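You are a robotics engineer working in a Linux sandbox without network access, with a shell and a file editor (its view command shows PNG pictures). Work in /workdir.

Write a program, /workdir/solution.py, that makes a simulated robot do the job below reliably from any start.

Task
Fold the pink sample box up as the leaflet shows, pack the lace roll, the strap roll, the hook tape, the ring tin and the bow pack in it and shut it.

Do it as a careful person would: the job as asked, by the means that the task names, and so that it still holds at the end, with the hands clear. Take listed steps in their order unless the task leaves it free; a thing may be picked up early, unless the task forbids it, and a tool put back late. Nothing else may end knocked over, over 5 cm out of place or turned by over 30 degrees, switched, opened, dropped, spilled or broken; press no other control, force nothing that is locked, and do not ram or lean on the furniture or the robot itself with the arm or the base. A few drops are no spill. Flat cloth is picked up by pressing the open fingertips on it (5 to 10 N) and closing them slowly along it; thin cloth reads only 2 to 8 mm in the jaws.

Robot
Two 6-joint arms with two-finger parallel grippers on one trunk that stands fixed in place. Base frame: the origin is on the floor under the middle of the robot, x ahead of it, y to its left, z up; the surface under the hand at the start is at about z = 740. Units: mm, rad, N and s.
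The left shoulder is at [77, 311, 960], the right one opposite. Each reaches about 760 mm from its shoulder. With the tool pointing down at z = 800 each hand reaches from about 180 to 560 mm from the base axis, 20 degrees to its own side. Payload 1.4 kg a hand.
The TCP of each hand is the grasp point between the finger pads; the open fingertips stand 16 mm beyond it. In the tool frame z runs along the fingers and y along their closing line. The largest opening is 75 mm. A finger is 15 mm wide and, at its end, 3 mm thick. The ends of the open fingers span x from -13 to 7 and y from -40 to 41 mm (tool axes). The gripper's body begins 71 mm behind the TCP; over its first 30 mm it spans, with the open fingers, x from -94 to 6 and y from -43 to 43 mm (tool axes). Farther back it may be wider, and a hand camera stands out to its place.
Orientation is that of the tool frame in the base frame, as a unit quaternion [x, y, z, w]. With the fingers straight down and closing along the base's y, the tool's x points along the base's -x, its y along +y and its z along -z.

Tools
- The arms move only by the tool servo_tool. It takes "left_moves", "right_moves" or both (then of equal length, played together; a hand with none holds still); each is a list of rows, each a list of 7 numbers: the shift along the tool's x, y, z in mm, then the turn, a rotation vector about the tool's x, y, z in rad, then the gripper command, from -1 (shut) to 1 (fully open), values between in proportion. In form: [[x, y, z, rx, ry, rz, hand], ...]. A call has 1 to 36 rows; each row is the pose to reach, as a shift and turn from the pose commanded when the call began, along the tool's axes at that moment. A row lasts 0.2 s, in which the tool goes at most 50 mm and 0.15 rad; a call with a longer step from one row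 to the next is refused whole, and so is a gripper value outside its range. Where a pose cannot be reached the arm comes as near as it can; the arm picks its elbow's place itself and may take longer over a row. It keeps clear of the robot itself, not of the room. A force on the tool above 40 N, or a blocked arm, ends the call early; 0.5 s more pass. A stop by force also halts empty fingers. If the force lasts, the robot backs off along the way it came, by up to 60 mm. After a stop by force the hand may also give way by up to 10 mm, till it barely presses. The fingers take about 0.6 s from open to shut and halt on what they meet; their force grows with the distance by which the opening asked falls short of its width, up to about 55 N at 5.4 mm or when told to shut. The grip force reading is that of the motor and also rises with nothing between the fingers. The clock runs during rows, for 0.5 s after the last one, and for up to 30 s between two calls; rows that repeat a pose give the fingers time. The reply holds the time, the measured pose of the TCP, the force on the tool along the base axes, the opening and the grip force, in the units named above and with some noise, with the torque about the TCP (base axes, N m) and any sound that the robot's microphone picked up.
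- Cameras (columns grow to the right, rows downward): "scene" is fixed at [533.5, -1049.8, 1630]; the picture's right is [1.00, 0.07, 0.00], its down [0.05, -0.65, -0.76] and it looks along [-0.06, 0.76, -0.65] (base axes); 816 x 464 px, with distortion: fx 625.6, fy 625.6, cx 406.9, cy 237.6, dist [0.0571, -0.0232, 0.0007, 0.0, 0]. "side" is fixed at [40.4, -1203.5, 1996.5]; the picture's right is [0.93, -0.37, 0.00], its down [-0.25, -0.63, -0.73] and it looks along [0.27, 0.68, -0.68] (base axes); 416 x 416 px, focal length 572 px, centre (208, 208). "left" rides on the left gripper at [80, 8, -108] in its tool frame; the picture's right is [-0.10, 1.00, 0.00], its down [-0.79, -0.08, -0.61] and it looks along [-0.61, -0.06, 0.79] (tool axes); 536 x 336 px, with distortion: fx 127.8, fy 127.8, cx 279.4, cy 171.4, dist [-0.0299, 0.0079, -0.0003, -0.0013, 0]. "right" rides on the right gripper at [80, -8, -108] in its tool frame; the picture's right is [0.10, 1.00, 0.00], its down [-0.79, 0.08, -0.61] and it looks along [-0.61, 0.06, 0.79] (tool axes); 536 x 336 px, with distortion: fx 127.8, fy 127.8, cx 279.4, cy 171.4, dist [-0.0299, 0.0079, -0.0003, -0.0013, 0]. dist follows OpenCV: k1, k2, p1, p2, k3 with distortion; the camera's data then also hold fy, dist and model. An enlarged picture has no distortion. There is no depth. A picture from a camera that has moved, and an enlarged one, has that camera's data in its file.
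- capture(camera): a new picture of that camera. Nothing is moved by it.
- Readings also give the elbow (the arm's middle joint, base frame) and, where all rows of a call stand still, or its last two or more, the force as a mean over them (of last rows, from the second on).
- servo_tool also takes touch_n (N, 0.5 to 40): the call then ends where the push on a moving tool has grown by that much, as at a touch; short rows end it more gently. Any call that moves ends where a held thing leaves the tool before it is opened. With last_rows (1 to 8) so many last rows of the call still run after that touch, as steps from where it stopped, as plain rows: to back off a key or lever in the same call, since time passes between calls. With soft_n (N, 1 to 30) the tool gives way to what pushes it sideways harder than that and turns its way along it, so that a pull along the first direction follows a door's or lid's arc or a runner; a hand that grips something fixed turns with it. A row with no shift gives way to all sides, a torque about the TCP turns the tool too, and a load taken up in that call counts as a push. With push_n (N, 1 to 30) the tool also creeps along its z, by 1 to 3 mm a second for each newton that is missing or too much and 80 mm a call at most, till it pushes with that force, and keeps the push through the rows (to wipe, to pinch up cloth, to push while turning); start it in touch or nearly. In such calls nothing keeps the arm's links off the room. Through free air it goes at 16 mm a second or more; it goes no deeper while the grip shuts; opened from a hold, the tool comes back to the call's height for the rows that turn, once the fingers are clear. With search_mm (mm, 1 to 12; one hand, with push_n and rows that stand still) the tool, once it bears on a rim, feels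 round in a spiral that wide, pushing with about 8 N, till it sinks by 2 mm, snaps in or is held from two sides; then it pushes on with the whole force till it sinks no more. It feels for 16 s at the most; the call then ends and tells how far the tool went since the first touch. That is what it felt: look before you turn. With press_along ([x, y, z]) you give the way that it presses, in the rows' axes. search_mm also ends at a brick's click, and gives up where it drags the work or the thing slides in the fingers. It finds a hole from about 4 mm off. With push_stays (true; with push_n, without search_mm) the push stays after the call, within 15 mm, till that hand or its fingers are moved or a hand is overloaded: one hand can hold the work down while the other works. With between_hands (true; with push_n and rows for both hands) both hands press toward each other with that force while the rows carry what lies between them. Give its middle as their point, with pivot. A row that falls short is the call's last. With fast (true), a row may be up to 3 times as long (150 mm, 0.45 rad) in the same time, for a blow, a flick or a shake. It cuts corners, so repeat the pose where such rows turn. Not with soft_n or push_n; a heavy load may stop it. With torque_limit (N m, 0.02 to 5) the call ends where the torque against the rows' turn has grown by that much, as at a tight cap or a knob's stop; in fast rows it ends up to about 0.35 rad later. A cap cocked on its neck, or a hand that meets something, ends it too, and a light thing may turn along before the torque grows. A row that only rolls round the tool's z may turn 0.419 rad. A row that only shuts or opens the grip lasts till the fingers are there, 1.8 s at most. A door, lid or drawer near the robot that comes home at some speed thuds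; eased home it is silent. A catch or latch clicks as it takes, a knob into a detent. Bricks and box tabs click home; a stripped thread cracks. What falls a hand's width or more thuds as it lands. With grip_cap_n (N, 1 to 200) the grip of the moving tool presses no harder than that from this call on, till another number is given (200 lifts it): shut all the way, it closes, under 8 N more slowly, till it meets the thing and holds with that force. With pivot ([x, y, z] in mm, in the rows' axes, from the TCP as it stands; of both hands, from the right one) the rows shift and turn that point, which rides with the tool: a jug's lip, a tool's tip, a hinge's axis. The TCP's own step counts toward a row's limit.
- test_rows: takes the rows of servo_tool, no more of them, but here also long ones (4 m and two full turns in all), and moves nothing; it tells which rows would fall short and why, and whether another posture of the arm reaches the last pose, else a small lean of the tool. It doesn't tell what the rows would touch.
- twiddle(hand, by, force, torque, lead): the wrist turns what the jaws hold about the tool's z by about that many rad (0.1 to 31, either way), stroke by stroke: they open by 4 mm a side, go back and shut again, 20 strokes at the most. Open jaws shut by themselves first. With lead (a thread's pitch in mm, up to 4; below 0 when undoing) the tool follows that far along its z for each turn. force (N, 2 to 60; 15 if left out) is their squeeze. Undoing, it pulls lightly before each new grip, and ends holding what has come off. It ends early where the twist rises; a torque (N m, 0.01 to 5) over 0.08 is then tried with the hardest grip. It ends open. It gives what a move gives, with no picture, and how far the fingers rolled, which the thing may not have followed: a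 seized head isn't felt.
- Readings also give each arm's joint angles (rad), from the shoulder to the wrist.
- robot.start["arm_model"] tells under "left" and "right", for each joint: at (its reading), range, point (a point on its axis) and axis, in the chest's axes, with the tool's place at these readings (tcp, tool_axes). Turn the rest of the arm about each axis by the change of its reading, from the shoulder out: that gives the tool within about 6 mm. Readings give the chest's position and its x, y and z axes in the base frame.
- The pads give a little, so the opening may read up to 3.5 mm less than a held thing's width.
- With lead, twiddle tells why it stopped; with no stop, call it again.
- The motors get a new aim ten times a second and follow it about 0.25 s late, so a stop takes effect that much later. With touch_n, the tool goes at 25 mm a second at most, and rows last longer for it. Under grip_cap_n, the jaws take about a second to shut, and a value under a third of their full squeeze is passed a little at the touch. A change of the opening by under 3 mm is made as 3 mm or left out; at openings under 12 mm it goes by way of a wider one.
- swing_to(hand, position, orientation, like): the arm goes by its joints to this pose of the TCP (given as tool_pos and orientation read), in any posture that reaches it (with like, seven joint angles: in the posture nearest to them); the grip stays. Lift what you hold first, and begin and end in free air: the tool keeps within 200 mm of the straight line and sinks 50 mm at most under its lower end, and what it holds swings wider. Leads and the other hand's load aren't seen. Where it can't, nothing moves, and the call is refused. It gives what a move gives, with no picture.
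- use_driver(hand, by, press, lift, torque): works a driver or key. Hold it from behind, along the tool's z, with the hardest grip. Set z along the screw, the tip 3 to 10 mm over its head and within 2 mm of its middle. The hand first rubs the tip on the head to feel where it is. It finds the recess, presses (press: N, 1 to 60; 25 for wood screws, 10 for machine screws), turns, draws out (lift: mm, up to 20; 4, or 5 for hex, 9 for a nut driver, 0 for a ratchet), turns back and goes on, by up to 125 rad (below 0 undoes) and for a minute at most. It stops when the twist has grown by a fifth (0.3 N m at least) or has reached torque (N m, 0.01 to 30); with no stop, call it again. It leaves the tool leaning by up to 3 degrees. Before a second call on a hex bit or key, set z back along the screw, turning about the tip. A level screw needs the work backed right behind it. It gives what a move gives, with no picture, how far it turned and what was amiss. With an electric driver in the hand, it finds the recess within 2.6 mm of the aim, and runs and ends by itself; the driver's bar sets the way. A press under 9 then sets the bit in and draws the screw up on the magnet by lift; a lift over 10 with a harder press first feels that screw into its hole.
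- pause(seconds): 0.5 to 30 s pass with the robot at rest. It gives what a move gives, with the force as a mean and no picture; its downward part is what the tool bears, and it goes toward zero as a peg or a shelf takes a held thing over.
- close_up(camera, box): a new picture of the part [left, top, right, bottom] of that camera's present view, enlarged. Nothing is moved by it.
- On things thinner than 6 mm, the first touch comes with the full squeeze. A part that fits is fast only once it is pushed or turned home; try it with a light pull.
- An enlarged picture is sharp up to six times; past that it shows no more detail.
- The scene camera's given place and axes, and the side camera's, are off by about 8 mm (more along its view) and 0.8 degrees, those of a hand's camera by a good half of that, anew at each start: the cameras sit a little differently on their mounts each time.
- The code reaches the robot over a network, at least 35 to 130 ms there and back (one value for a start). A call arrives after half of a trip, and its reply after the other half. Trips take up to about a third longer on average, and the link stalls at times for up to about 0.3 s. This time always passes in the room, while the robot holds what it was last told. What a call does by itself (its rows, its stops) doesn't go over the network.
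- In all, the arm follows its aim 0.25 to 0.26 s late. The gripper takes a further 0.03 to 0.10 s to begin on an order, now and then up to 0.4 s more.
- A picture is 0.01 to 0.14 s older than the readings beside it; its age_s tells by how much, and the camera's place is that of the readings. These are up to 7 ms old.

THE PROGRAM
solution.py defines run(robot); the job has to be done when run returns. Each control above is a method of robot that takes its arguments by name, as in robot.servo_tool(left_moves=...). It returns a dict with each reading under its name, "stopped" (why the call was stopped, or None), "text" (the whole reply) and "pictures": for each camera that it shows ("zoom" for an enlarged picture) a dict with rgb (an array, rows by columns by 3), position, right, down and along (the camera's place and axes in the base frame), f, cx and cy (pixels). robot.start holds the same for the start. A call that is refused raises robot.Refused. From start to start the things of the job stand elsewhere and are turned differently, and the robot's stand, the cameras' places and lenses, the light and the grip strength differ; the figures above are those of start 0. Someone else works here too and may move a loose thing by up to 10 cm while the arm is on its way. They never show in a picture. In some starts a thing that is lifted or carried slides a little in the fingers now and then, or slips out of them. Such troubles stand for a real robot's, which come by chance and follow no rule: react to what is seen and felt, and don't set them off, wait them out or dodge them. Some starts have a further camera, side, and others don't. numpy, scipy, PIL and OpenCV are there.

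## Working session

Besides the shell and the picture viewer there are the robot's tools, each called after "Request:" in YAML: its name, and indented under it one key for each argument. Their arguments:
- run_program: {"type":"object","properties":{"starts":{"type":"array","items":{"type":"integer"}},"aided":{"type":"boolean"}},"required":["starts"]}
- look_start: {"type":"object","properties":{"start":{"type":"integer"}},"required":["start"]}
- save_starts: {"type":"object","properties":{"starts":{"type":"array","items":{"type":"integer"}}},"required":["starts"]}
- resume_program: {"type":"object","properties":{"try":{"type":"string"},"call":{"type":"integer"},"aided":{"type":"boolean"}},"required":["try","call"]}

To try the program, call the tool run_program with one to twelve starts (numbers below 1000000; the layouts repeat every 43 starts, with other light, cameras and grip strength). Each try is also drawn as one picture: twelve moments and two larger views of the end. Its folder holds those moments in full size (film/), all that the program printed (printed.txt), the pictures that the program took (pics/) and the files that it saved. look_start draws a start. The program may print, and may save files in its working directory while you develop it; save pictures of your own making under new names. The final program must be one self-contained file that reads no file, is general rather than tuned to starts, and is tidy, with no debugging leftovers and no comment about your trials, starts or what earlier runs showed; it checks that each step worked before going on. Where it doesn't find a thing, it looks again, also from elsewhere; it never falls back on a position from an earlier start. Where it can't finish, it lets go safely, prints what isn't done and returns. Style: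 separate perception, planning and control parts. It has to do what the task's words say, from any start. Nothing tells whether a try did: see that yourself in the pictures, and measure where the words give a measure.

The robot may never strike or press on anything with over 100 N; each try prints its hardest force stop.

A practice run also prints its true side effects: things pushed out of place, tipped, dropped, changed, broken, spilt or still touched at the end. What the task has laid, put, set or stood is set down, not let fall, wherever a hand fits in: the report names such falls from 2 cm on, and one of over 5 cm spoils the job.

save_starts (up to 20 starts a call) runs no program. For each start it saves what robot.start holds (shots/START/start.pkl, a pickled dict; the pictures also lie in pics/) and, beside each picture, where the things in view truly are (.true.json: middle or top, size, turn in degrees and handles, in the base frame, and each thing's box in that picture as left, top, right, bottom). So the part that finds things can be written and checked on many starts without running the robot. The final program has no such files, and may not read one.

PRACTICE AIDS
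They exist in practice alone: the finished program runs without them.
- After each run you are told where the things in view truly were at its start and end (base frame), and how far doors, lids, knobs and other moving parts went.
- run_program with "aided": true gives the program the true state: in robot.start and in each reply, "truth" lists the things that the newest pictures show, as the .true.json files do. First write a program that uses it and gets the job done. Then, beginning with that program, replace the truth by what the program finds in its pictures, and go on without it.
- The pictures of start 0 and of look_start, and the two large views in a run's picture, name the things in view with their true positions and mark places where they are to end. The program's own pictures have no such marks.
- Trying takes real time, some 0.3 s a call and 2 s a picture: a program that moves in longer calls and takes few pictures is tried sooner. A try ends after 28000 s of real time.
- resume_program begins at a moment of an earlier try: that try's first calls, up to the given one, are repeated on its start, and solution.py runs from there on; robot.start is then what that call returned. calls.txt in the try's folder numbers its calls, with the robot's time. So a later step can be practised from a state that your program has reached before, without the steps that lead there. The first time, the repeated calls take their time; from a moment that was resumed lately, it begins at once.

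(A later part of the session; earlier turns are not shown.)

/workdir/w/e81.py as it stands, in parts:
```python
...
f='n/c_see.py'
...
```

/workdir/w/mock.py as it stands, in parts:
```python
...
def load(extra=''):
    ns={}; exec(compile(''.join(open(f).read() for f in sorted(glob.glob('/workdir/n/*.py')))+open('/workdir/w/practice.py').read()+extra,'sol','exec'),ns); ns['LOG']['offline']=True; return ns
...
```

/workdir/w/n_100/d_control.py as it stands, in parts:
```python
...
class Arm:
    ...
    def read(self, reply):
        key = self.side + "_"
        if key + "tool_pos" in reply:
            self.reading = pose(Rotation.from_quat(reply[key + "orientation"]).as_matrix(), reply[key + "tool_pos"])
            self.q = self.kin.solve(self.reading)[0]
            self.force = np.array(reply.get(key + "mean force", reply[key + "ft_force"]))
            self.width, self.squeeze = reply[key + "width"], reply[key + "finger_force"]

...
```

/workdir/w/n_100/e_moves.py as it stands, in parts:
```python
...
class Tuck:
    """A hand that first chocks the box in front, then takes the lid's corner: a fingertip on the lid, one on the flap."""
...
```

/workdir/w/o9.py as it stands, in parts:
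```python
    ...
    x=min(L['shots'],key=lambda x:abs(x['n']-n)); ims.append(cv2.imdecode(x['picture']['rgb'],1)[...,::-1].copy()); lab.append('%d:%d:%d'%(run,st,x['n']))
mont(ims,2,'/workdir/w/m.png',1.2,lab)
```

```bash
cd /workdir; for s in 107 42 34 37; do echo "#### $s"; n=$(grep -n "state: shutting" runs/100_start$s/log.txt | head -1 | cut -d: -f1); tail -n +$n runs/100_start$s/log.txt | head -42 | cut -c1-170; done
```

```text
#### 107
1240/2216s == state: shutting the lid
1240/2216s >> shut_lid LidPush(r name=back wall side=-1 lean=0 along=25) Tuck(l name=front wall side=1 lean=0 along=30) cost 2.2
1244/2227s  see l  0.96/202/0.01 (390 135 169)  |  0.6s
1250/2237s  see r  0.99/114/0.01 (387 134 169)  |  0.1s
1270/2269s  see l  1.00/156/0.03 (403 140 163) bw=89 lid=38 |  0.7s
1270/2269s TROUBLE the lid has not come over
1270/2269s        1266 r tip [28. 36. 81.] aim [25. 38. 70.] F [ 0.  8. 18.] ask 36 w 36.2/1
1270/2269s        1267 l tip [  24. -121.    7.] aim [  25. -122.    6.] F [-5. -3. -4.] ask 36 w 35.6/0
1270/2269s        1268 l tip [ -9. -33. 124.] aim [-30.  -7. 134.] F [ 9. -5. -2.] ask 70 w 69.0/0
1285/2296s  see l  0.93/181/0.03 (402 153 160) fw=85 wt=81 iw=93 bw=42 lid=28 rfe=86 ls=87 |  6.3s
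1289/2312s  see r  1.02/97/0.00 (404 160 160) wt=84 iw=96 lid=25 lf=71 |  1.4s
1300/2325s  see l  0.95/151/0.01 (404 155 160) rlw=62 |  3.7s
1300/2325s  see r  0.79/74/0.01 (405 157 160) rlw=71 |  3.1s
1300/2325s  things 
1300/2325s == state: shutting the lid
1300/2325s best_place from cost 3.7: (array([370., 130.]), 180) [] 5s
1300/2325s >> draw Clasp(l name=right side side=-1 lean=0 along=0) cost -0.0
1304/2346s  see l  0.98/159/0.00 (403 151 160) fw=88 llw=73 |  0.1s
1315/2361s  see l  0.98/128/0.00 (370 130 179)  |  0.1s
1315/2361s >> shut_lid LidPush(r name=back wall side=-1 lean=0 along=25) Tuck(l name=front wall side=1 lean=0 along=30) cost 1.8
1318/2367s  see l  0.97/193/0.01 (370 135 179) rlw=87 |  0.1s
1325/2378s  see r  0.94/94/0.01 (368 134 179)  |  1.1s
1346/2410s  see l  0.90/185/0.09 (372 133 179) bw=91 lid=89 |  6.8s
1393/2506s  see l  0.92/145/0.07 (379 170 -175) wt=89 iw=101 bw=31 lid=46 |  4.4s
1393/2506s == state: shutting the lid
1393/2506s best_place from cost 2.6: (array([350., 130.]), 180) [] 5s
1393/2506s >> draw Clasp(l name=front wall side=1 lean=-10 along=0) cost -0.1
1396/2520s  see l  0.87/160/0.00 (381 174 -175) wt=85 iw=97 lid=43 rfe=80 rbe=90 |  1.8s
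1406/2536s  see l  0.99/176/0.00 (360 155 -177) bw=37 lid=34 ls=89 |  0.2s
1406/2536s >> draw Clasp(l name=front wall side=1 lean=-10 along=0) cost -0.1
1409/2539s  see l  0.96/178/0.00 (361 156 -177)  |  0.2s
1421/2555s  see l  0.98/175/0.00 (351 139 179) lid=30 |  0.2s
1421/2555s >> shut_lid LidPush(r name=back wall side=-1 lean=0 along=25) Tuck(l name=front wall side=1 lean=0 along=30) cost 2.5
1424/2559s  see l  0.97/195/0.01 (350 141 -179)  |  0.5s
1430/2570s  see r  0.91/107/0.01 (348 144 179)  |  1.3s
1453/2604s  see l  0.93/161/0.04 (350 149 179) bw=90 lid=44 |  2.1s
1453/2604s TROUBLE the lid has not come over
1453/2604s        1449 r tip [27. 39. 81.] aim [25. 38. 70.] F [-2. 11. 20.] ask 36 w 36.0/1
1453/2604s        1450 l tip [  25. -124.    4.] aim [  25. -122.    6.] F [ 3.  1. -0.] ask 36 w 36.0/0
1453/2604s        1451 l tip [ -5. -35. 136.] aim [-30.  -7. 134.] F [ 7. -8.  2.] ask 70 w 69.4/0
1469/2632s  see l  0.99/199/0.01 (347 160 177) bw=36 lid=28 rfe=85 lfe=77 |  5.3s
1473/2644s  see r  0.99/167/0.01 (344 162 177) fw=93 lf=74 |  1.4s
#### 42
1022/1894s == state: shutting the lid
1022/1894s best_place from cost 10.0: (array([450.,  80.]), 180) [] 5s
1022/1894s >> draw Clasp(l name=right side side=-1 lean=0 along=0) cost 0.4
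1027/1913s  see l  0.96/177/0.00 (503 58 135)  |  0.4s
1038/1931s  see l  0.96/177/0.00 (449 79 179) rs=94 |  0.4s
1038/1931s >> shut_lid LidPush(r name=back wall side=-1 lean=0 along=-25) Tuck(l name=front wall side=1 lean=0 along=-30) cost 1.5
1041/1937s  see l  0.99/185/0.01 (452 79 179)  |  0.1s
1046/1946s  see r  0.92/58/0.02 (454 81 178)  |  0.1s
1065/1977s  see l  0.91/232/0.03 (451 85 -178) bw=89 lid=91 lf=71 rlw=90 |  2.2s
1097/2043s  see l  1.00/207/0.07 (445 113 -178) bw=48 lid=21 rfe=86 rlw=80 |  2.7s
1097/2043s == state: shutting the lid
1097/2043s >> shut_lid LidPush(r name=back wall side=-1 lean=0 along=-25) Tuck(l name=front wall side=1 lean=0 along=-30) cost 1.5
1100/2051s  see l  0.99/179/0.00 (448 116 -179) rlw=77 |  0.4s
1108/2064s  see r  1.01/40/0.01 (450 117 -179)  |  0.2s
1131/2099s  see l  0.92/181/0.04 (447 123 -178) bw=90 lid=45 |  2.0s
1131/2099s TROUBLE the lid has not come over
1131/2099s        1127 r tip [-25.  42.  81.] aim [-25.  38.  70.] F [-1.  8. 16.] ask 36 w 36.0/0
1131/2099s        1128 l tip [ -27. -127.    8.] aim [ -25. -122.    6.] F [ 3.  1. -0.] ask 36 w 36.0/0
1131/2099s        1129 l tip [  9. -35. 137.] aim [ 30.  -7. 134.] F [-6. -6.  3.] ask 70 w 69.3/0
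1139/2110s route right cost 3.0
1146/2124s  see l  0.97/199/0.02 (442 143 -177) bw=43 lid=25 lfe=80 |  4.0s
1150/2137s  see r  0.98/214/0.00 (442 142 -178) lf=77 |  2.9s
1161/2152s  see l  1.01/126/0.01 (440 142 -177)  |  0.3s
1161/2152s  see r  1.01/55/0.01 (441 142 -177)  |  0.2s
1161/2152s  things 
1161/2152s == state: shutting the lid
1161/2152s best_place from cost 1.7: (array([450., 130.]), 170) [] 4s
1161/2152s >> draw Clasp(l name=front wall side=1 lean=-20 along=0) cost -0.0
1165/2164s  see l  0.98/192/0.00 (443 143 -177) lid=22 |  0.1s
1176/2179s  see l  0.99/198/0.01 (451 135 170) lfe=83 |  0.1s
1176/2179s >> shut_lid LidPush(r name=back wall side=-1 lean=0 along=-25) Tuck(l name=front wall side=1 lean=0 along=-30) cost 1.8
1179/2183s  see l  0.99/179/0.00 (452 135 170)  |  0.1s
1184/2193s  see r  0.95/36/0.01 (453 135 170)  |  0.1s
1208/2229s  see l  0.81/194/0.05 (452 139 170) bw=90 lid=91 rs=91 |  2.4s
1238/2292s  see l  0.96/126/0.03 (451 169 169) bw=57 lid=9 |  2.8s
1238/2292s == state: shutting the lid
1238/2292s best_place from cost 2.5: stay [] 4s
1238/2292s >> shut_lid LidPush(r name=back wall side=-1 lean=0 along=-25) Tuck(l name=front wall side=1 lean=0 along=-30) cost 1.7
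1241/2303s  see l  0.97/149/0.00 (453 171 169)  |  0.4s
1247/2314s  see r  0.97/58/0.00 (451 164 168) lid=12 |  0.3s
1268/2347s  see l  0.89/171/0.05 (447 169 169) bw=90 lid=46 |  2.5s
1268/2347s TROUBLE the lid has not come over
#### 34
924/1646s == state: shutting the lid
924/1646s best_place from cost 10.0: (array([450.,  80.]), 180) [] 4s
924/1646s >> draw Clasp(l name=right side side=-1 lean=-10 along=0) cost 0.2
928/1656s  see l  0.81/137/0.01 (545 89 144)  |  1.5s
940/1675s  see l  0.84/139/0.00 (451 78 -179) rfe=85 |  1.5s
940/1675s >> shut_lid LidPush(r name=back wall side=-1 lean=0 along=-25) Tuck(l name=front wall side=1 lean=0 along=-30) cost 1.2
943/1683s  see l  1.00/180/0.00 (449 76 -179)  |  0.1s
949/1693s  see r  0.89/59/0.03 (451 76 179)  |  1.1s
970/1725s  see l  0.99/88/0.00 (449 78 -179) bw=90 lid=62 rfe=76 rlw=26 |  1.6s
1008/1794s  see l  0.90/185/0.03 (447 89 179) bw=50 lid=55 rfe=86 rlw=9 |  3.8s
1008/1794s == state: shutting the lid
1008/1794s >> shut_lid LidPush(r name=back wall side=-1 lean=0 along=-25) Tuck(l name=front wall side=1 lean=8 along=-30) cost 1.0
1011/1803s  see l  1.00/174/0.00 (447 87 179) lf=79 |  0.4s
1016/1812s  see r  0.97/55/0.00 (448 87 179)  |  0.2s
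1043/1849s  see l  1.00/86/0.00 (448 85 179) bw=86 lid=79 |  0.4s
1080/1915s  see l  0.92/180/0.01 (448 88 178) bw=55 lid=52 rs=91 rlw=6 |  3.7s
1080/1915s == state: shutting the lid
1080/1915s best_place from cost 1.4: (array([490.,  80.]), -170) [] 4s
1080/1915s >> draw Clasp(l name=front wall side=1 lean=0 along=-30) cost -0.0
1083/1928s  see l  0.94/139/0.00 (449 87 179)  |  0.9s
1093/1942s  see l  0.97/151/0.00 (488 84 -170)  |  0.2s
1093/1942s >> shut_lid LidPush(r name=back wall side=-1 lean=-16 along=25) Tuck(l name=front wall side=1 lean=0 along=30) cost 1.6
1096/1946s  see l  0.96/166/0.00 (488 84 -169) bw=52 rlw=4 |  0.1s
1101/1956s  see r  0.91/73/0.00 (489 81 -170) lid=55 |  0.6s
1127/1992s  see l  0.99/78/0.00 (490 83 -169) bw=88 lid=79 |  0.5s
1156/2044s route right cost 2.7
1162/2056s  see l  0.95/206/0.00 (488 86 -170) bw=53 lid=54 ls=91 llw=91 |  4.7s
1162/2056s == state: shutting the lid
1162/2056s best_place from cost 1.6: stay [] 3s
1162/2056s >> shut_lid LidPush(r name=back wall side=-1 lean=-16 along=25) Tuck(l name=front wall side=1 lean=0 along=30) cost 1.6
1165/2069s  see l  0.96/168/0.00 (489 86 -169)  |  0.2s
1173/2082s  see r  0.99/88/0.00 (490 83 -170)  |  0.2s
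1200/2119s  see l  1.01/98/0.00 (489 81 -169) bw=88 lid=80 |  0.6s
1235/2179s route right cost 2.7
1241/2192s  see l  0.95/197/0.00 (489 83 -169) bw=53 lid=53 lfe=86 |  4.9s
1241/2192s == state: shutting the lid
1241/2192s best_place from cost 1.4: (array([450.,  80.]), 170) [] 3s
1241/2192s >> draw Clasp(l name=front wall side=1 lean=0 along=0) cost -0.2
1244/2205s  see l  0.95/143/0.00 (489 81 -169)  |  1.1s
1254/2220s  see l  0.96/156/0.01 (453 84 170)  |  0.7s
1254/2220s >> shut_lid LidPush(r name=back wall side=-1 lean=8 along=-25) Tuck(l name=front wall side=1 lean=0 along=-30) cost 1.1
1257/2224s  see l  0.99/175/0.00 (453 85 171) rs=89 |  0.1s
#### 37
876/1611s == state: shutting the lid
876/1611s best_place from cost 2.4: (array([450., 130.]), 170) [] 5s
876/1611s >> draw Clasp(l name=front wall side=1 lean=0 along=0) cost 0.0
882/1629s  see l  1.00/187/0.00 (490 129 169) llw=92 |  0.1s
892/1643s  see l  1.00/194/0.00 (453 134 170)  |  0.1s
892/1643s >> shut_lid LidPush(r name=back wall side=-1 lean=0 along=-25) Tuck(l name=front wall side=1 lean=0 along=-30) cost 1.6
895/1647s  see l  1.00/192/0.01 (453 134 170)  |  0.1s
901/1658s  see r  0.94/50/0.01 (455 136 170)  |  0.1s
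915/1681s  see l  0.96/132/0.01 (453 136 171) bw=90 lid=61 rfe=77 |  1.7s
972/1784s TROUBLE the flap does not go in
972/1784s        970 l tip [ 30. -45.  56.] aim [ 30. -43.  59.] F [3. 2. 3.] ask 60 w 59.7/0
972/1784s        971 l tip [ 30. -45.  57.] aim [ 30. -43.  52.] F [1. 1. 8.] ask 60 w 59.7/0
972/1784s        972 l tip [ 30. -45.  57.] aim [ 30. -43.  48.] F [-0.  1. 11.] ask 60 w 59.7/0
987/1809s  see l  0.99/208/0.00 (449 176 167) wt=86 iw=99 bw=87 lid=90 lf=77 rfe=71 rlw=102 lfe=81 |  5.1s
991/1823s  see r  0.99/246/0.00 (450 176 167) wt=84 iw=96 rlw=96 lbe=77 |  1.6s
1002/1838s  see l  0.96/60/0.00 (448 175 166)  |  0.6s
1002/1838s  see r  1.01/64/0.01 (446 174 167)  |  0.3s
1002/1838s  things 
1002/1838s == state: shutting the lid
1002/1838s best_place from cost 2.4: stay [] 4s
1002/1838s >> shut_lid LidPush(r name=back wall side=-1 lean=8 along=25) Tuck(l name=front wall side=1 lean=-8 along=30) cost 2.6
1006/1849s  see l  0.98/129/0.01 (449 176 167) rfe=84 |  0.1s
1013/1862s  see r  1.02/136/0.00 (450 178 167)  |  0.1s
1020/1875s  see l  1.02/82/0.00 (450 177 167) bw=91 |  0.5s
1073/1970s TROUBLE the flap does not go in
1073/1970s        1071 l tip [-28. -43.  57.] aim [-30. -43.  59.] F [4. 3. 3.] ask 60 w 59.4/0
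1073/1970s        1072 l tip [-28. -43.  59.] aim [-30. -43.  52.] F [2. 2. 7.] ask 60 w 59.4/0
1073/1970s        1073 l tip [-28. -43.  58.] aim [-30. -43.  48.] F [-1.  1. 10.] ask 60 w 59.4/0
1081/1980s route right cost 2.7
1087/1995s  see l  0.99/110/0.00 (456 204 170) bw=99 lid=81 lf=55 |  6.4s
1091/2012s  see r  0.96/208/0.01 (460 213 170) bw=92 lid=86 lbe=80 |  2.7s
1102/2027s  see l  0.98/34/0.00 (459 211 171)  |  0.5s
1102/2027s  see r  1.01/63/0.00 (458 210 170)  |  0.4s
1102/2027s  things 
1102/2027s == state: shutting the lid
1102/2027s best_place from cost 3.2: (array([430.,   0.]), 180) [] 4s
1102/2027s >> draw Clasp(l name=right side side=-1 lean=-20 along=0) cost 16.0
1106/2041s  see l  0.92/163/0.01 (461 212 171) fw=80 lid=90 lf=70 lfe=78 |  1.9s
1116/2062s  see l  0.93/127/0.01 (455 2 -179) rfe=86 |  1.1s
1116/2062s >> draw Clasp(l name=left side side=1 lean=-30 along=0) cost 2.8
1120/2069s  see l  0.97/160/0.01 (456 3 -179) fw=89 lfe=82 |  1.0s
1133/2088s  see l  0.97/100/0.01 (413 11 -177)  |  0.3s
```

```bash
cd /workdir; grep -E "room|things|best_place|blank l True" runs/100_start32/log.txt | head -8 | cut -c1-220; echo; n=$(grep -n "state: bow pack" runs/100_start39/log.txt | head -1 | cut -d: -f1); grep "room" runs/100_start39/log.txt | tail -1; tail -n +$n runs/100_start39/log.txt | grep -v " see \| spot" | cut -c1-170 | head -40
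```

```text
12/12s  blank l True ('miss 0.2', 1, 1, '[408.3 173.7 734.8]')
23/21s  blank l True ('miss 0.5', 3, 1, '[406.2 165.4 732.9]')
23/21s  room True 180.03743520208832 [-467.5  725. ] 550.0374352020883 [-51 360] [[-0.03, -0.03], [-0.04, -0.02]]
28/31s  blank l True ('miss 1.1', 5, 1, '[402.3 162.8 735.5]')
31/36s  blank l True ('miss 0.5', 6, 1, '[401.8 163.3 736.6]')
34/43s  blank l True ('miss 1.5', 7, 1, '[399.2 164.4 736.9]')
37/47s  blank l True ('miss 1.3', 8, 1, '[400.5 163.7 737. ]')
40/51s  blank l True ('miss 0.9', 9, 1, '[400.2 163.9 736.4]')

92/147s  room True 278.2765167680618 [-477.5  720. ] 650.2765167680618 [-57 360] [[0.01, -0.08], [-0.01, -0.07]]
937/1734s == state: bow pack(2.6,)
937/1734s == state: lace roll(2.6,)
937/1734s >> transfer Grasp(l lean=0 turn=100) Grasp(l lean=0 turn=0) cost 0.4 [503. 368.] -> [439. -60.] [-55.  35.]
960/1784s == state: strap roll(2.6,)
960/1784s >> transfer Grasp(l lean=24 turn=100) Grasp(l lean=24 turn=0) cost 0.7 [399. 470.] -> [521.  11.] [55. 35.]
985/1828s == state: hook tape(2.6,)
985/1828s >> transfer Grasp(r lean=0 turn=80) Grasp(r lean=0 turn=260) cost 0.3 [ 378. -312.] -> [ 482. -111.] [-55. -31.]
1007/1869s == state: ring tin(2.6,)
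1007/1869s >> transfer Grasp(r lean=-12 turn=140) Grasp(r lean=-12 turn=180) cost 0.3 [ 570. -325.] -> [495. -45.] [0. 2.]
1027/1901s == state: bow pack(3.2,)
1027/1901s == state: bow pack(4.5,)
1027/1901s == state: bow pack(4.5,)
1027/1901s == state: bow pack(4.5,)
1027/1901s == state: bow pack(8,)
1027/1901s FAILED packing the bow pack Trouble('the hands cannot get it into the box')
1027/1901s == state: packing the bow pack
```

```bash
cd /workdir; cat > w/q11.py <<'E'
import glob,re
for d in sorted(glob.glob('/workdir/runs/09[89]_start*')+glob.glob('/workdir/runs/100_start*')):
    L=open(d+'/log.txt').read().split('\n'); f={}; out=[]
    for i,l in enumerate(L):
        if ' see ' in l: f.update({k:int(v) for k,v in re.findall(r'(\w+)=(-?\d+)',l.split('|')[0])})
        if '>> shut_lid' in l:
            m=re.search(r'LidPush\((.).*side=(\S+) lean=(\S+) along=(\S+)\) Tuck.*side=(\S+) lean=(\S+) ',l)
            s=[x for x in L[i+1:i+9] if ' see ' in x or 'TROUBLE' in x][:4]
            g=lambda x: x.split('s ')[0].split('/')[0]+(' T' if 'TROUBLE' in x else x[x.find('('):x.find('|')].rstrip())
            print(d.split('/')[-1][:3],d.split('start')[-1],m.groups(),'bw%s lid%s lf%s w%s,%s'%tuple(f.get(k) for k in 'bw lid lf rlw llw'.split()),'|',' | '.join(map(g,s[2:])))
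E
python3 w/q11.py | sed "s/'//g" | cut -c1-210
cat > w/q12.py <<'E'
import pickle,cv2,numpy as np,sys
ims=[]
for a in sys.argv[1:]:
    s,ns=a.split(':'); L=pickle.load(open('/workdir/runs/100_start%s/log.pkl'%s,'rb'))
    for n in ns.split(','):
        x=[x for x in L['shots'] if x['n']==int(n)][0]; im=cv2.imdecode(x['picture']['rgb'],1)[...,::-1]
        k=min(620/im.shape[1],420/im.shape[0]); im=cv2.resize(im,None,fx=k,fy=k,interpolation=cv2.INTER_AREA); c=np.zeros((420,620,3),np.uint8); c[:im.shape[0],:im.shape[1]]=np.clip(im*1.4,0,255)
        cv2.putText(c,'%s:%s'%(s,n),(5,20),0,.7,(0,255,255),2); ims.append(c)
while len(ims)%3: ims.append(ims[0]*0)
cv2.imwrite('/workdir/w/m.png',np.vstack([np.hstack(ims[i:i+3]) for i in range(0,len(ims),3)]))
E
python3 w/q12.py 42:1065,1097,1131 107:1270,1346,1393 34:949,970,1008
```

```text
098 22 (r, -1, 0, -25, 1, 0) bw45 lid5 lf60 w96,95 | 1015(454 131 170) bw=90 lid=61 | 1050(455 132 170) bw=86 lid=93 lf=90
098 23 (r, -1, 16, -25, 1, 0) bw44 lidNone lf59 w96,95 | 994(414 86 160) bw=90 lid=61 rfe=72 rlw=92 | 1029(413 83 159) bw=86 lid=93 lf=64
098 24 (r, -1, 0, -25, 1, 0) bw42 lidNone lf60 w94,96 | 1092(413 43 169) bw=90 lid=61 | 1128(413 48 169) fw=88 lid=92 lf=90 rlw=97
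098 25 (r, -1, 0, 25, 1, 0) bw44 lid6 lf60 w95,96 | 1072(391 91 179) bw=77 lid=73 | 1106(391 87 -179) bw=88 lid=92 lf=65 rfe=86 ls=91 lfe=85
098 27 (r, -1, 0, -25, 1, 0) bw42 lid7 lf60 w94,96 | 1070(412 82 169) bw=91 lid=60 | 1104(410 84 170) bw=87 lid=93 lf=68
098 28 (r, -1, 0, -25, 1, 0) bw43 lid7 lf59 w95,94 | 1318(450 3 -179) bw=89 lid=62 rfe=76 | 1356(446 7 -178) lid=92 lf=64 rfe=84 lfe=86
098 29 (r, -1, 16, -25, 1, -8) bw45 lid4 lf59 w95,96 | 1217(448 47 160) bw=90 lid=60 | 1253(449 47 160) lid=92 lf=90
098 30 (r, -1, 0, -25, 1, 0) bw44 lid7 lf60 w96,96 | 1115(432 43 169) bw=89 lid=62 | 1150(431 40 168) bw=85 lid=95 lf=62 rfe=85 rlw=88
098 31 (r, -1, 0, -25, 1, 0) bw42 lidNone lf60 w82,94 | 1042(449 79 169) bw=90 lid=61 | 1081(449 80 169) lid=90 lf=90 rlw=80 ls=92
099 50 (r, -1, -8, 25, 1, 0) bw44 lid5 lf61 w93,95 | 1010(450 48 -176) fw=84 bw=87 lid=65 | 1046(448 46 -175) fw=89 lid=90 lfe=84
099 51 (l, 1, 16, 25, -1, -8) bw43 lid8 lf61 w96,97 | 1013(450 -42 19) bw=90 lid=60 | 1049(450 -40 18) bw=87 lid=91 lf=68
099 54 (r, -1, 0, 25, 1, 0) bw44 lid6 lf59 w93,98 | 1072(366 10 -170) fw=84 bw=87 lid=63 | 1108(366 12 -169) fw=89 lid=92 lf=90 rfe=83 rlw=98
099 57 (l, 1, 8, 25, -1, 0) bw44 lid6 lf62 w97,96 | 982(451 -134 9) bw=91 lid=60 | 1017(451 -135 10) bw=87 lid=93 lf=90 rfe=76 lfe=85 llw=82
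099 58 (r, -1, 0, 25, 1, -16) bw45 lid5 lf61 w95,94 | 966(431 48 159) bw=90 lid=60 | 1004(435 47 158) lid=91 lf=90
099 67 (r, -1, 16, -25, 1, 0) bw41 lidNone lf59 w96,96 | 957(395 134 161) bw=90 lid=61 rfe=72 | 995(397 137 160) lid=93 lf=90 rfe=84 rlw=87 ls=92
099 68 (r, -1, -8, 25, 1, 16) bw44 lid9 lf57 w95,97 | 985(347 20 -159) bw=81 lid=70 | 1022(347 21 -157) fw=92 bw=85 lid=95 lf=66 rs=93 lfe=79
099 69 (r, -1, 16, -25, 1, 0) bw44 lid7 lf62 w96,94 | 940(413 135 170) bw=90 lid=61 | 982(412 141 169) bw=87 lid=93 lf=90 rfe=85 ls=92 lfe=85
099 71 (r, -1, 0, -25, 1, 0) bw45 lid6 lf60 w95,95 | 917(411 81 159) bw=90 lid=61 | 954(409 83 159) fw=81 lid=92 lf=64 lfe=77
099 73 (r, -1, 0, -25, 1, 0) bw44 lid6 lf62 w96,96 | 1066(432 37 169) bw=89 lid=62 rfe=77 | 1102(429 37 168) lid=92 lf=65 rfe=85 rlw=90
100 107 (r, -1, 0, 25, 1, 0) bw42 lidNone lf58 w96,76 | 1270(403 140 163) bw=89 lid=38 | 1270 T
100 107 (r, -1, 0, 25, 1, 0) bw42 lid25 lf71 w71,73 | 1346(372 133 179) bw=91 lid=89 | 1393(379 170 -175) wt=89 iw=101 bw=31 lid=46
100 107 (r, -1, 0, 25, 1, 0) bw37 lid30 lf71 w87,73 | 1453(350 149 179) bw=90 lid=44 | 1453 T
100 107 (r, -1, 8, 25, 1, 0) bw36 lid28 lf74 w87,73 | 1519(350 160 177) bw=89 lid=90 lfe=84 | 1584(359 197 179) bw=43 lid=27
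100 107 (r, -1, 0, 25, 1, 0) bw43 lid27 lf74 w87,73 | 1623(352 -28 178) bw=90 lid=44 | 1623 T
100 107 (r, -1, 0, 25, 1, 0) bw33 lid33 lf74 w87,73 | 1683(350 -9 176) fw=87 bw=93 lid=42 | 1683 T
100 33 (r, -1, 16, -25, 1, 0) bw42 lidNone lf59 w96,95 | 1072(356 137 170) bw=88 lid=63 rfe=76 | 1109(354 141 169) fw=84 lid=91 lf=64 rfe=84
100 34 (r, -1, 0, -25, 1, 0) bw38 lidNone lf59 w72,94 | 970(449 78 -179) bw=90 lid=62 rfe=76 rlw=26 | 1008(447 89 179) bw=50 lid=55 rfe=86 rlw=9
100 34 (r, -1, 0, -25, 1, 8) bw50 lid55 lf59 w9,94 | 1043(448 85 179) bw=86 lid=79 | 1080(448 88 178) bw=55 lid=52 rs=91 rlw=6
100 34 (r, -1, -16, 25, 1, 0) bw55 lid52 lf79 w6,94 | 1127(490 83 -169) bw=88 lid=79 | 1162(488 86 -170) bw=53 lid=54 ls=91 llw=91
100 34 (r, -1, -16, 25, 1, 0) bw53 lid54 lf79 w4,91 | 1200(489 81 -169) bw=88 lid=80 | 1241(489 83 -169) bw=53 lid=53 lfe=86
100 34 (r, -1, 8, -25, 1, 0) bw53 lid53 lf79 w4,91 | 1290(455 85 172) bw=87 lid=70 rfe=83 | 1327(455 86 172) bw=52 lid=55 lfe=79
100 34 (r, -1, 0, 25, 1, 0) bw52 lid55 lf79 w4,91 | 1361(453 82 172) fw=86 bw=89 lid=78 | 1399(453 84 171) fw=83 bw=52 lid=55 rlw=7
100 35 (r, -1, 16, -25, 1, -8) bw43 lid7 lf60 w95,96 | 1100(408 135 170) bw=89 lid=62 rfe=73 | 1138(408 138 169) lid=96 lf=65 rfe=85
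100 36 (r, -1, 0, 25, 1, 0) bw43 lidNone lf60 w96,95 | 1098(428 89 179) bw=80 lid=70 | 1134(430 84 179) bw=88 lid=92 lf=64 ls=91
100 37 (r, -1, 0, -25, 1, 0) bw43 lid7 lf61 w93,92 | 915(453 136 171) bw=90 lid=61 rfe=77 | 972 T
100 37 (r, -1, 8, 25, 1, -8) bw87 lid90 lf77 w96,92 | 1020(450 177 167) bw=91 | 1073 T
100 37 (r, -1, 0, -25, 1, 0) bw86 lid94 lf67 w96,97 | 1194(433 -4 178) bw=90 lid=90 | 1224(434 0 178) lid=93 lf=63 rfe=86 ls=94
100 38 (r, -1, -8, 25, 1, 0) bw43 lid8 lf59 w95,95 | 993(350 134 -169) bw=77 lid=73 | 1023(351 132 -167) bw=86 lid=95 lf=90 lfe=85
100 40 (r, -1, 0, 25, 1, 0) bw43 lid4 lf65 w96,95 | 1004(346 0 179) bw=91 lid=62 | 1040(345 5 179) bw=87 lid=92
100 41 (r, -1, 0, -25, 1, 8) bw45 lid5 lf59 w95,95 | 982(372 82 -159) bw=89 lid=62 | 1018(371 83 -160) lid=92 lf=61
100 42 (r, -1, 0, -25, 1, 0) bw43 lidNone lf59 w77,95 | 1065(451 85 -178) bw=89 lid=91 lf=71 rlw=90 | 1097(445 113 -178) bw=48 lid=21 rfe=86 rlw=80
100 42 (r, -1, 0, -25, 1, 0) bw48 lid21 lf71 w80,95 | 1131(447 123 -178) bw=90 lid=45 | 1131 T
100 42 (r, -1, 0, -25, 1, 0) bw43 lid22 lf77 w77,95 | 1208(452 139 170) bw=90 lid=91 rs=91 | 1238(451 169 169) bw=57 lid=9
100 42 (r, -1, 0, -25, 1, 0) bw57 lid9 lf77 w77,95 | 1268(447 169 169) bw=90 lid=46 | 1268 T
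100 42 (r, -1, 0, -25, 1, 0) bw45 lid23 lf77 w77,95 | 1345(453 -23 171) bw=90 lid=46 rlw=73 | 1345 T
100 42 (r, -1, 0, -25, 1, 8) bw44 lid25 lf77 w76,95 | 1407(457 9 176) bw=90 lid=38 rlw=73 | 1407 T
```

View /workdir/w/m.png

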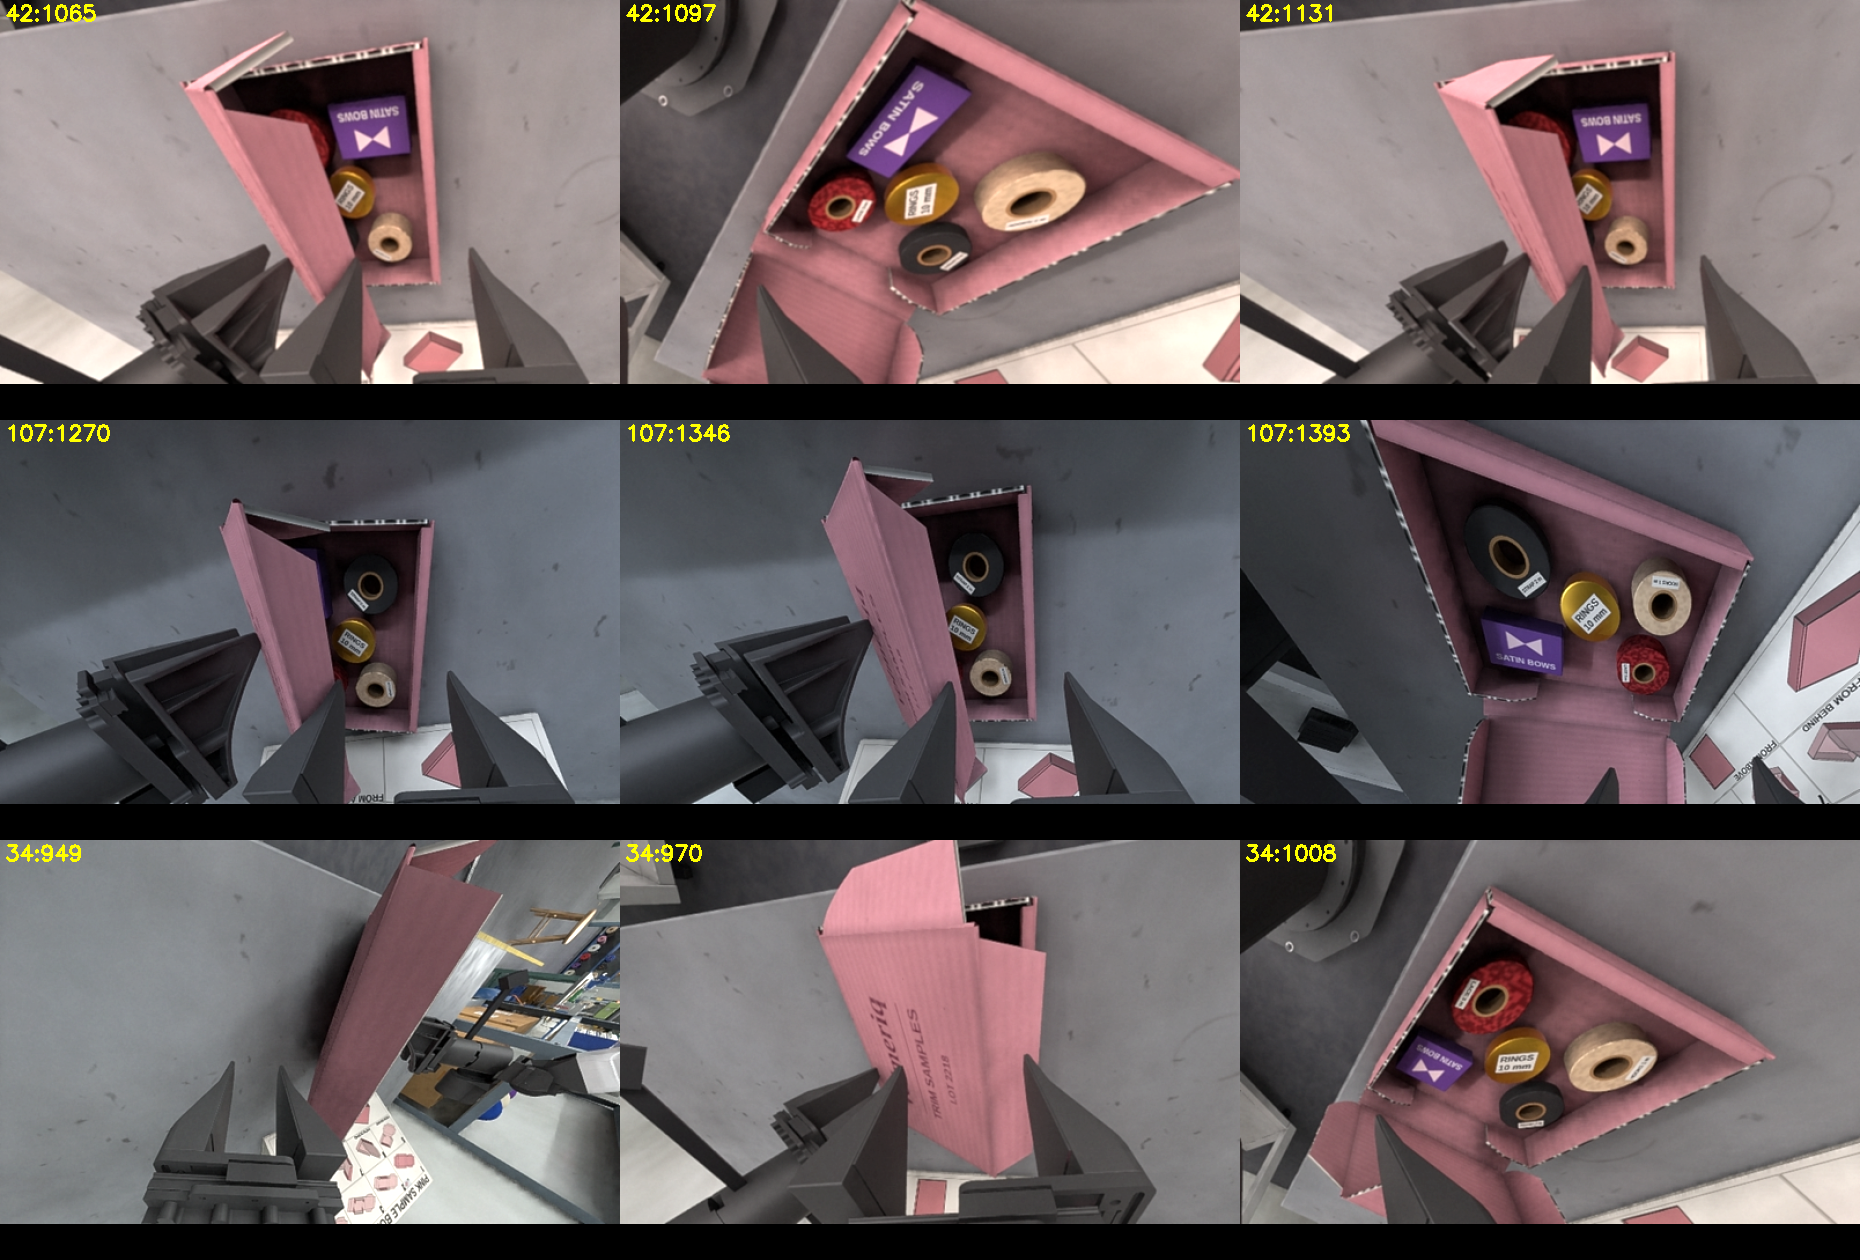

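```bash
cd /workdir; for s in 100_start107 100_start42 100_start34 098_start31; do echo "#### $s"; n=$(grep -n "state: bending up the .* lid wing" runs/$s/log.txt | head -1 | cut -d: -f1); m=$(grep -n "state: shutting" runs/$s/log.txt | head -1 | cut -d: -f1); sed -n "${n},${m}p" runs/$s/log.txt | grep -E ">>|lw=|TROUBLE|route" | cut -c1-150; done
```

```text
#### 100_start107
945/1636s >> draw Clasp(l name=left side side=1 lean=0 along=0) cost 0.0
961/1673s >> raise_panel Straddle(l name=right lid wing side=-1 lean=0 along=0) 55 128 cost 0.4
977/1699s  see l  1.02/72/0.00 (308 231 -160) rlw=23 |  0.1s
988/1718s  see l  1.02/71/0.00 (308 231 -160) rlw=63 |  0.2s
993/1725s >> crease Overfold(l name=right lid wing side=-1 lean=0 along=12.5) 94 cost 0.2
1011/1763s  see l  0.98/203/0.00 (307 234 -160) rlw=96 |  2.4s
1011/1763s >> draw Clasp(l name=left side side=1 lean=0 along=0) cost 0.0
1024/1793s >> raise_panel Straddle(r name=left lid wing side=-1 lean=6 along=0) 55 128 cost 0.4
1038/1821s  see r  1.00/136/0.00 (391 130 150) rs=90 llw=25 |  0.2s
1050/1841s  see r  1.00/135/0.00 (391 130 150) llw=64 |  0.2s
1055/1848s >> crease Overfold(r name=left lid wing side=-1 lean=8 along=-12.5) 94 cost 0.5
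1072/1885s  see r  0.98/172/0.00 (392 128 150) llw=94 |  1.4s
1072/1885s >> crease_lid WingLift(r name=left lid wing side=-1 lean=-20 along=20.0 follow=0.2) Hold(l lean=0 spot=(30, 10) turn=60 tilt=0) cost 0.8
1092/1924s >> draw Clasp(l name=left side side=1 lean=0 along=0) cost 0.0
1106/1963s >> stand_lid LidPush(r name=back wall side=-1 lean=-16 along=25) Hold(l lean=0 spot=(-20, 0) turn=330 tilt=25) cost 1.3
1124/2005s route left cost 2.9
1128/2013s  see l  0.99/297/0.00 (390 136 169) bw=42 lbe=88 llw=85 |  3.4s
1128/2013s >> transfer Grasp(r lean=0 turn=180) Grasp(r lean=0 turn=0) cost 0.1 [ 267. -384.] -> [331. 112.] [55. 35.]
1150/2059s >> transfer Grasp(l lean=0 turn=140) Grasp(l lean=0 turn=0) cost 0.1 [249. 452.] -> [437.  98.] [-55.  35.]
1169/2090s  see l  0.97/69/0.01 (390 135 169) llw=76 |  0.2s
1176/2099s >> transfer Grasp(l lean=0 turn=100) Grasp(l lean=0 turn=300) cost 0.1 [460. 362.] -> [341. 176.] [ 55. -31.]
1197/2132s >> transfer Grasp(r lean=-35 turn=80) Grasp(r lean=-35 turn=60) cost 0.9 [ 388. -382.] -> [450. 154.] [-55. -31.]
1217/2172s >> transfer Grasp(r lean=-24 turn=80) Grasp(r lean=-24 turn=20) cost 1.5 [ 479. -382.] -> [387. 147.] [-0. -7.]
#### 100_start42
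663/1216s >> draw Clasp(l name=right side side=-1 lean=0 along=0) cost 0.0
676/1252s >> raise_panel Straddle(r name=left lid wing side=-1 lean=0 along=0) 55 128 cost 0.3
703/1301s  see r  0.98/116/0.01 (513 38 140) llw=3 |  0.2s
714/1319s  see r  0.99/132/0.00 (511 44 138) llw=19 |  0.2s
725/1337s  see r  1.00/134/0.00 (507 50 135) llw=25 |  0.2s
738/1359s  see r  1.01/127/0.00 (501 57 133) llw=47 |  0.2s
743/1365s >> raise_panel Straddle(r name=left lid wing side=-1 lean=0 along=0) 55 128 cost -0.0
756/1389s  see r  1.01/144/0.00 (502 56 133) llw=68 |  0.4s
765/1406s  see l  0.99/254/0.01 (499 54 133) rfe=76 lbe=87 llw=66 |  1.1s
769/1417s >> crease Overfold(r name=left lid wing side=-1 lean=0 along=0) 94 cost 0.0
788/1456s  see r  0.96/175/0.00 (501 54 133) llw=95 |  2.2s
788/1456s >> raise_panel Straddle(r name=right lid wing side=1 lean=0 along=25) 55 128 cost 1.3
800/1479s  see r  0.98/114/0.00 (505 55 135) rlw=22 |  0.3s
812/1499s  see r  0.98/117/0.00 (505 56 135) rlw=61 |  0.2s
817/1506s >> crease Overfold(r name=right lid wing side=1 lean=0 along=25) 94 cost 0.1
835/1543s  see r  0.99/215/0.00 (503 56 135) rlw=96 |  1.4s
835/1543s >> crease_lid WingLift(r name=left lid wing side=-1 lean=-20 along=20.0 follow=0.2) Hold(l lean=0 spot=(30, 10) turn=60 tilt=0) cost 0.7
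859/1590s >> stand_lid LidPush(r name=back wall side=-1 lean=0 along=0) Hold(l lean=12 spot=(0, 0) turn=60 tilt=25) cost 2.3
880/1655s route left cost 2.7
883/1660s  see l  0.96/267/0.01 (510 60 135) fw=90 bw=43 rlw=77 ls=87 |  6.4s
883/1660s >> transfer Grasp(r lean=-35 turn=0) Grasp(r lean=-35 turn=0) cost 2.2 [ 482. -390.] -> [493. 121.] [ 55. -31.]
905/1703s >> transfer Grasp(l lean=0 turn=100) Grasp(l lean=0 turn=300) cost 0.4 [432. 416.] -> [450.  75.] [55. 35.]
910/1716s TROUBLE the lace roll is not where it should be
929/1735s >> transfer Grasp(l lean=0 turn=80) Grasp(l lean=0 turn=300) cost 0.4 [425. 330.] -> [447.  70.] [55. 35.]
951/1772s >> transfer Grasp(l lean=-24 turn=120) Grasp(l lean=-24 turn=0) cost 0.6 [555. 418.] -> [524.  -7.] [-55.  35.]
972/1805s >> transfer Grasp(r lean=-35 turn=100) Grasp(r lean=-35 turn=60) cost 0.9 [ 383. -376.] -> [568.  41.] [-55. -31.]
998/1852s >> transfer Grasp(r lean=-24 turn=60) Grasp(r lean=-24 turn=60) cost 1.6 [ 418. -484.] -> [507.  59.] [-0.  2.]
#### 100_start34
552/971s >> draw Clasp(l name=right side side=-1 lean=0 along=0) cost 0.0
566/1006s >> raise_panel Straddle(r name=left lid wing side=-1 lean=0 along=25) 55 128 cost 0.2
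584/1037s  see r  1.01/117/0.00 (526 76 138) llw=20 |  0.2s
596/1056s  see r  1.01/120/0.00 (525 79 136) llw=34 |  0.2s
608/1077s  see r  1.01/115/0.00 (526 79 136) llw=65 |  0.2s
613/1083s >> crease Overfold(r name=left lid wing side=-1 lean=0 along=0) 94 cost 0.1
631/1118s  see r  0.96/201/0.00 (527 80 136) llw=94 |  2.1s
631/1118s >> raise_panel Straddle(r name=right lid wing side=1 lean=0 along=25) 55 128 cost 0.2
647/1146s  see r  0.99/132/0.00 (529 79 138) rlw=24 |  0.4s
669/1180s  see r  1.00/140/0.00 (529 79 138) rlw=67 |  0.2s
674/1187s >> crease Overfold(r name=right lid wing side=1 lean=0 along=0) 94 cost 0.1
694/1226s  see r  0.99/225/0.00 (532 80 138) rlw=94 |  1.4s
694/1226s >> crease_lid WingLift(r name=left lid wing side=-1 lean=-20 along=20.0 follow=0.2) Hold(l lean=0 spot=(30, 10) turn=90 tilt=0) cost 0.7
719/1272s >> stand_lid LidPush(r name=back wall side=-1 lean=0 along=-25) Hold(l lean=0 spot=(20, -20) turn=90 tilt=25) cost 2.2
746/1329s  see l  0.98/263/0.01 (540 85 144) bw=38 rlw=72 |  3.4s
746/1329s >> transfer Grasp(r lean=-24 turn=0) Grasp(r lean=-24 turn=180) cost 1.4 [ 497. -409.] -> [367. 162.] [185.  39.]
767/1374s >> transfer Grasp(l lean=0 turn=180) Grasp(l lean=0 turn=0) cost 0.0 [367. 162.] -> [475.  90.] [55. 35.]
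791/1412s >> transfer Grasp(l lean=0 turn=100) Grasp(l lean=0 turn=320) cost 0.2 [560. 388.] -> [515. 145.] [ 55. -31.]
813/1442s >> transfer Grasp(l lean=-24 turn=120) Grasp(l lean=-24 turn=0) cost 0.7 [429. 410.] -> [569.  29.] [-55.  35.]
832/1471s >> transfer Grasp(r lean=-24 turn=180) Grasp(r lean=-24 turn=200) cost 1.5 [ 635. -276.] -> [367. 162.] [185.  40.]
855/1513s >> transfer Grasp(l lean=-35 turn=80) Grasp(l lean=-35 turn=60) cost 1.0 [368. 162.] -> [605.  82.] [-55. -31.]
881/1564s >> transfer Grasp(r lean=12 turn=80) Grasp(r lean=12 turn=340) cost 1.1 [ 548. -253.] -> [367. 132.] [168.  64.]
904/1611s >> transfer Grasp(l lean=-12 turn=60) Grasp(l lean=-12 turn=0) cost 0.6 [367. 132.] -> [540.  85.] [0. 2.]
#### 098_start31
678/1188s >> raise_panel Straddle(r name=left lid wing side=-1 lean=6 along=0) 55 128 cost 0.7
695/1218s  see r  0.99/121/0.00 (398 85 170) llw=5 |  0.4s
706/1236s  see r  0.98/128/0.00 (394 90 168) llw=16 |  0.2s
716/1251s  see r  0.98/133/0.00 (392 91 168) llw=19 |  0.3s
728/1270s  see r  0.99/130/0.00 (389 95 165) llw=37 |  0.2s
738/1287s  see r  0.99/128/0.00 (389 95 165) llw=62 |  0.3s
743/1295s >> crease Overfold(r name=left lid wing side=-1 lean=0 along=0) 94 cost 0.3
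762/1333s  see r  0.97/175/0.00 (389 96 165) llw=95 |  1.9s
762/1333s >> draw Clasp(l name=right side side=1 lean=0 along=0) cost 0.0
776/1364s >> raise_panel Straddle(r name=right lid wing side=1 lean=0 along=0) 55 128 cost 0.1
792/1392s  see r  0.98/142/0.01 (508 42 149) rlw=23 |  0.6s
802/1409s  see r  0.99/151/0.00 (508 42 149) rlw=68 |  0.3s
807/1417s  see r  0.89/203/0.00 (507 44 149) llw=92 |  3.0s
807/1417s >> crease Overfold(r name=right lid wing side=1 lean=0 along=0) 94 cost 0.1
827/1456s  see r  0.95/173/0.00 (508 42 149) rlw=97 |  2.6s
827/1456s >> crease_lid WingLift(r name=left lid wing side=-1 lean=-20 along=20.0 follow=0.2) Hold(l lean=0 spot=(30, 10) turn=60 tilt=0) cost 0.7
832/1470s  see l  1.00/161/0.00 (508 42 149) llw=94 |  0.4s
851/1503s >> stand_lid LidPush(r name=back wall side=-1 lean=0 along=0) Hold(l lean=12 spot=(20, 0) turn=60 tilt=25) cost 2.2
876/1560s  see l  0.97/327/0.01 (510 47 149) wt=87 iw=116 bw=42 rs=92 rfe=77 rlw=47 lfe=87 |  4.8s
876/1560s >> transfer Grasp(r lean=-12 turn=180) Grasp(r lean=-12 turn=0) cost 0.5 [ 535. -313.] -> [445.  45.] [55. 35.]
892/1596s  see r  0.97/122/0.01 (512 46 149) wt=84 iw=96 rlw=58 |  0.2s
902/1608s >> transfer Grasp(l lean=0 turn=80) Grasp(l lean=0 turn=320) cost 0.2 [577. 342.] -> [481. 101.] [ 55. -31.]
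918/1636s  see l  0.89/184/0.01 (510 48 149) rfe=81 rlw=82 lfe=83 |  2.0s
928/1651s >> transfer Grasp(l lean=-24 turn=120) Grasp(l lean=-24 turn=0) cost 0.6 [385. 404.] -> [540.  -9.] [-55.  35.]
949/1684s >> transfer Grasp(r lean=-35 turn=80) Grasp(r lean=-35 turn=60) cost 0.9 [ 324. -398.] -> [572.  47.] [-55. -31.]
974/1732s >> transfer Grasp(r lean=-24 turn=100) Grasp(r lean=-24 turn=60) cost 2.3 [ 411. -322.] -> [523.  48.] [-10.  -7.]
```

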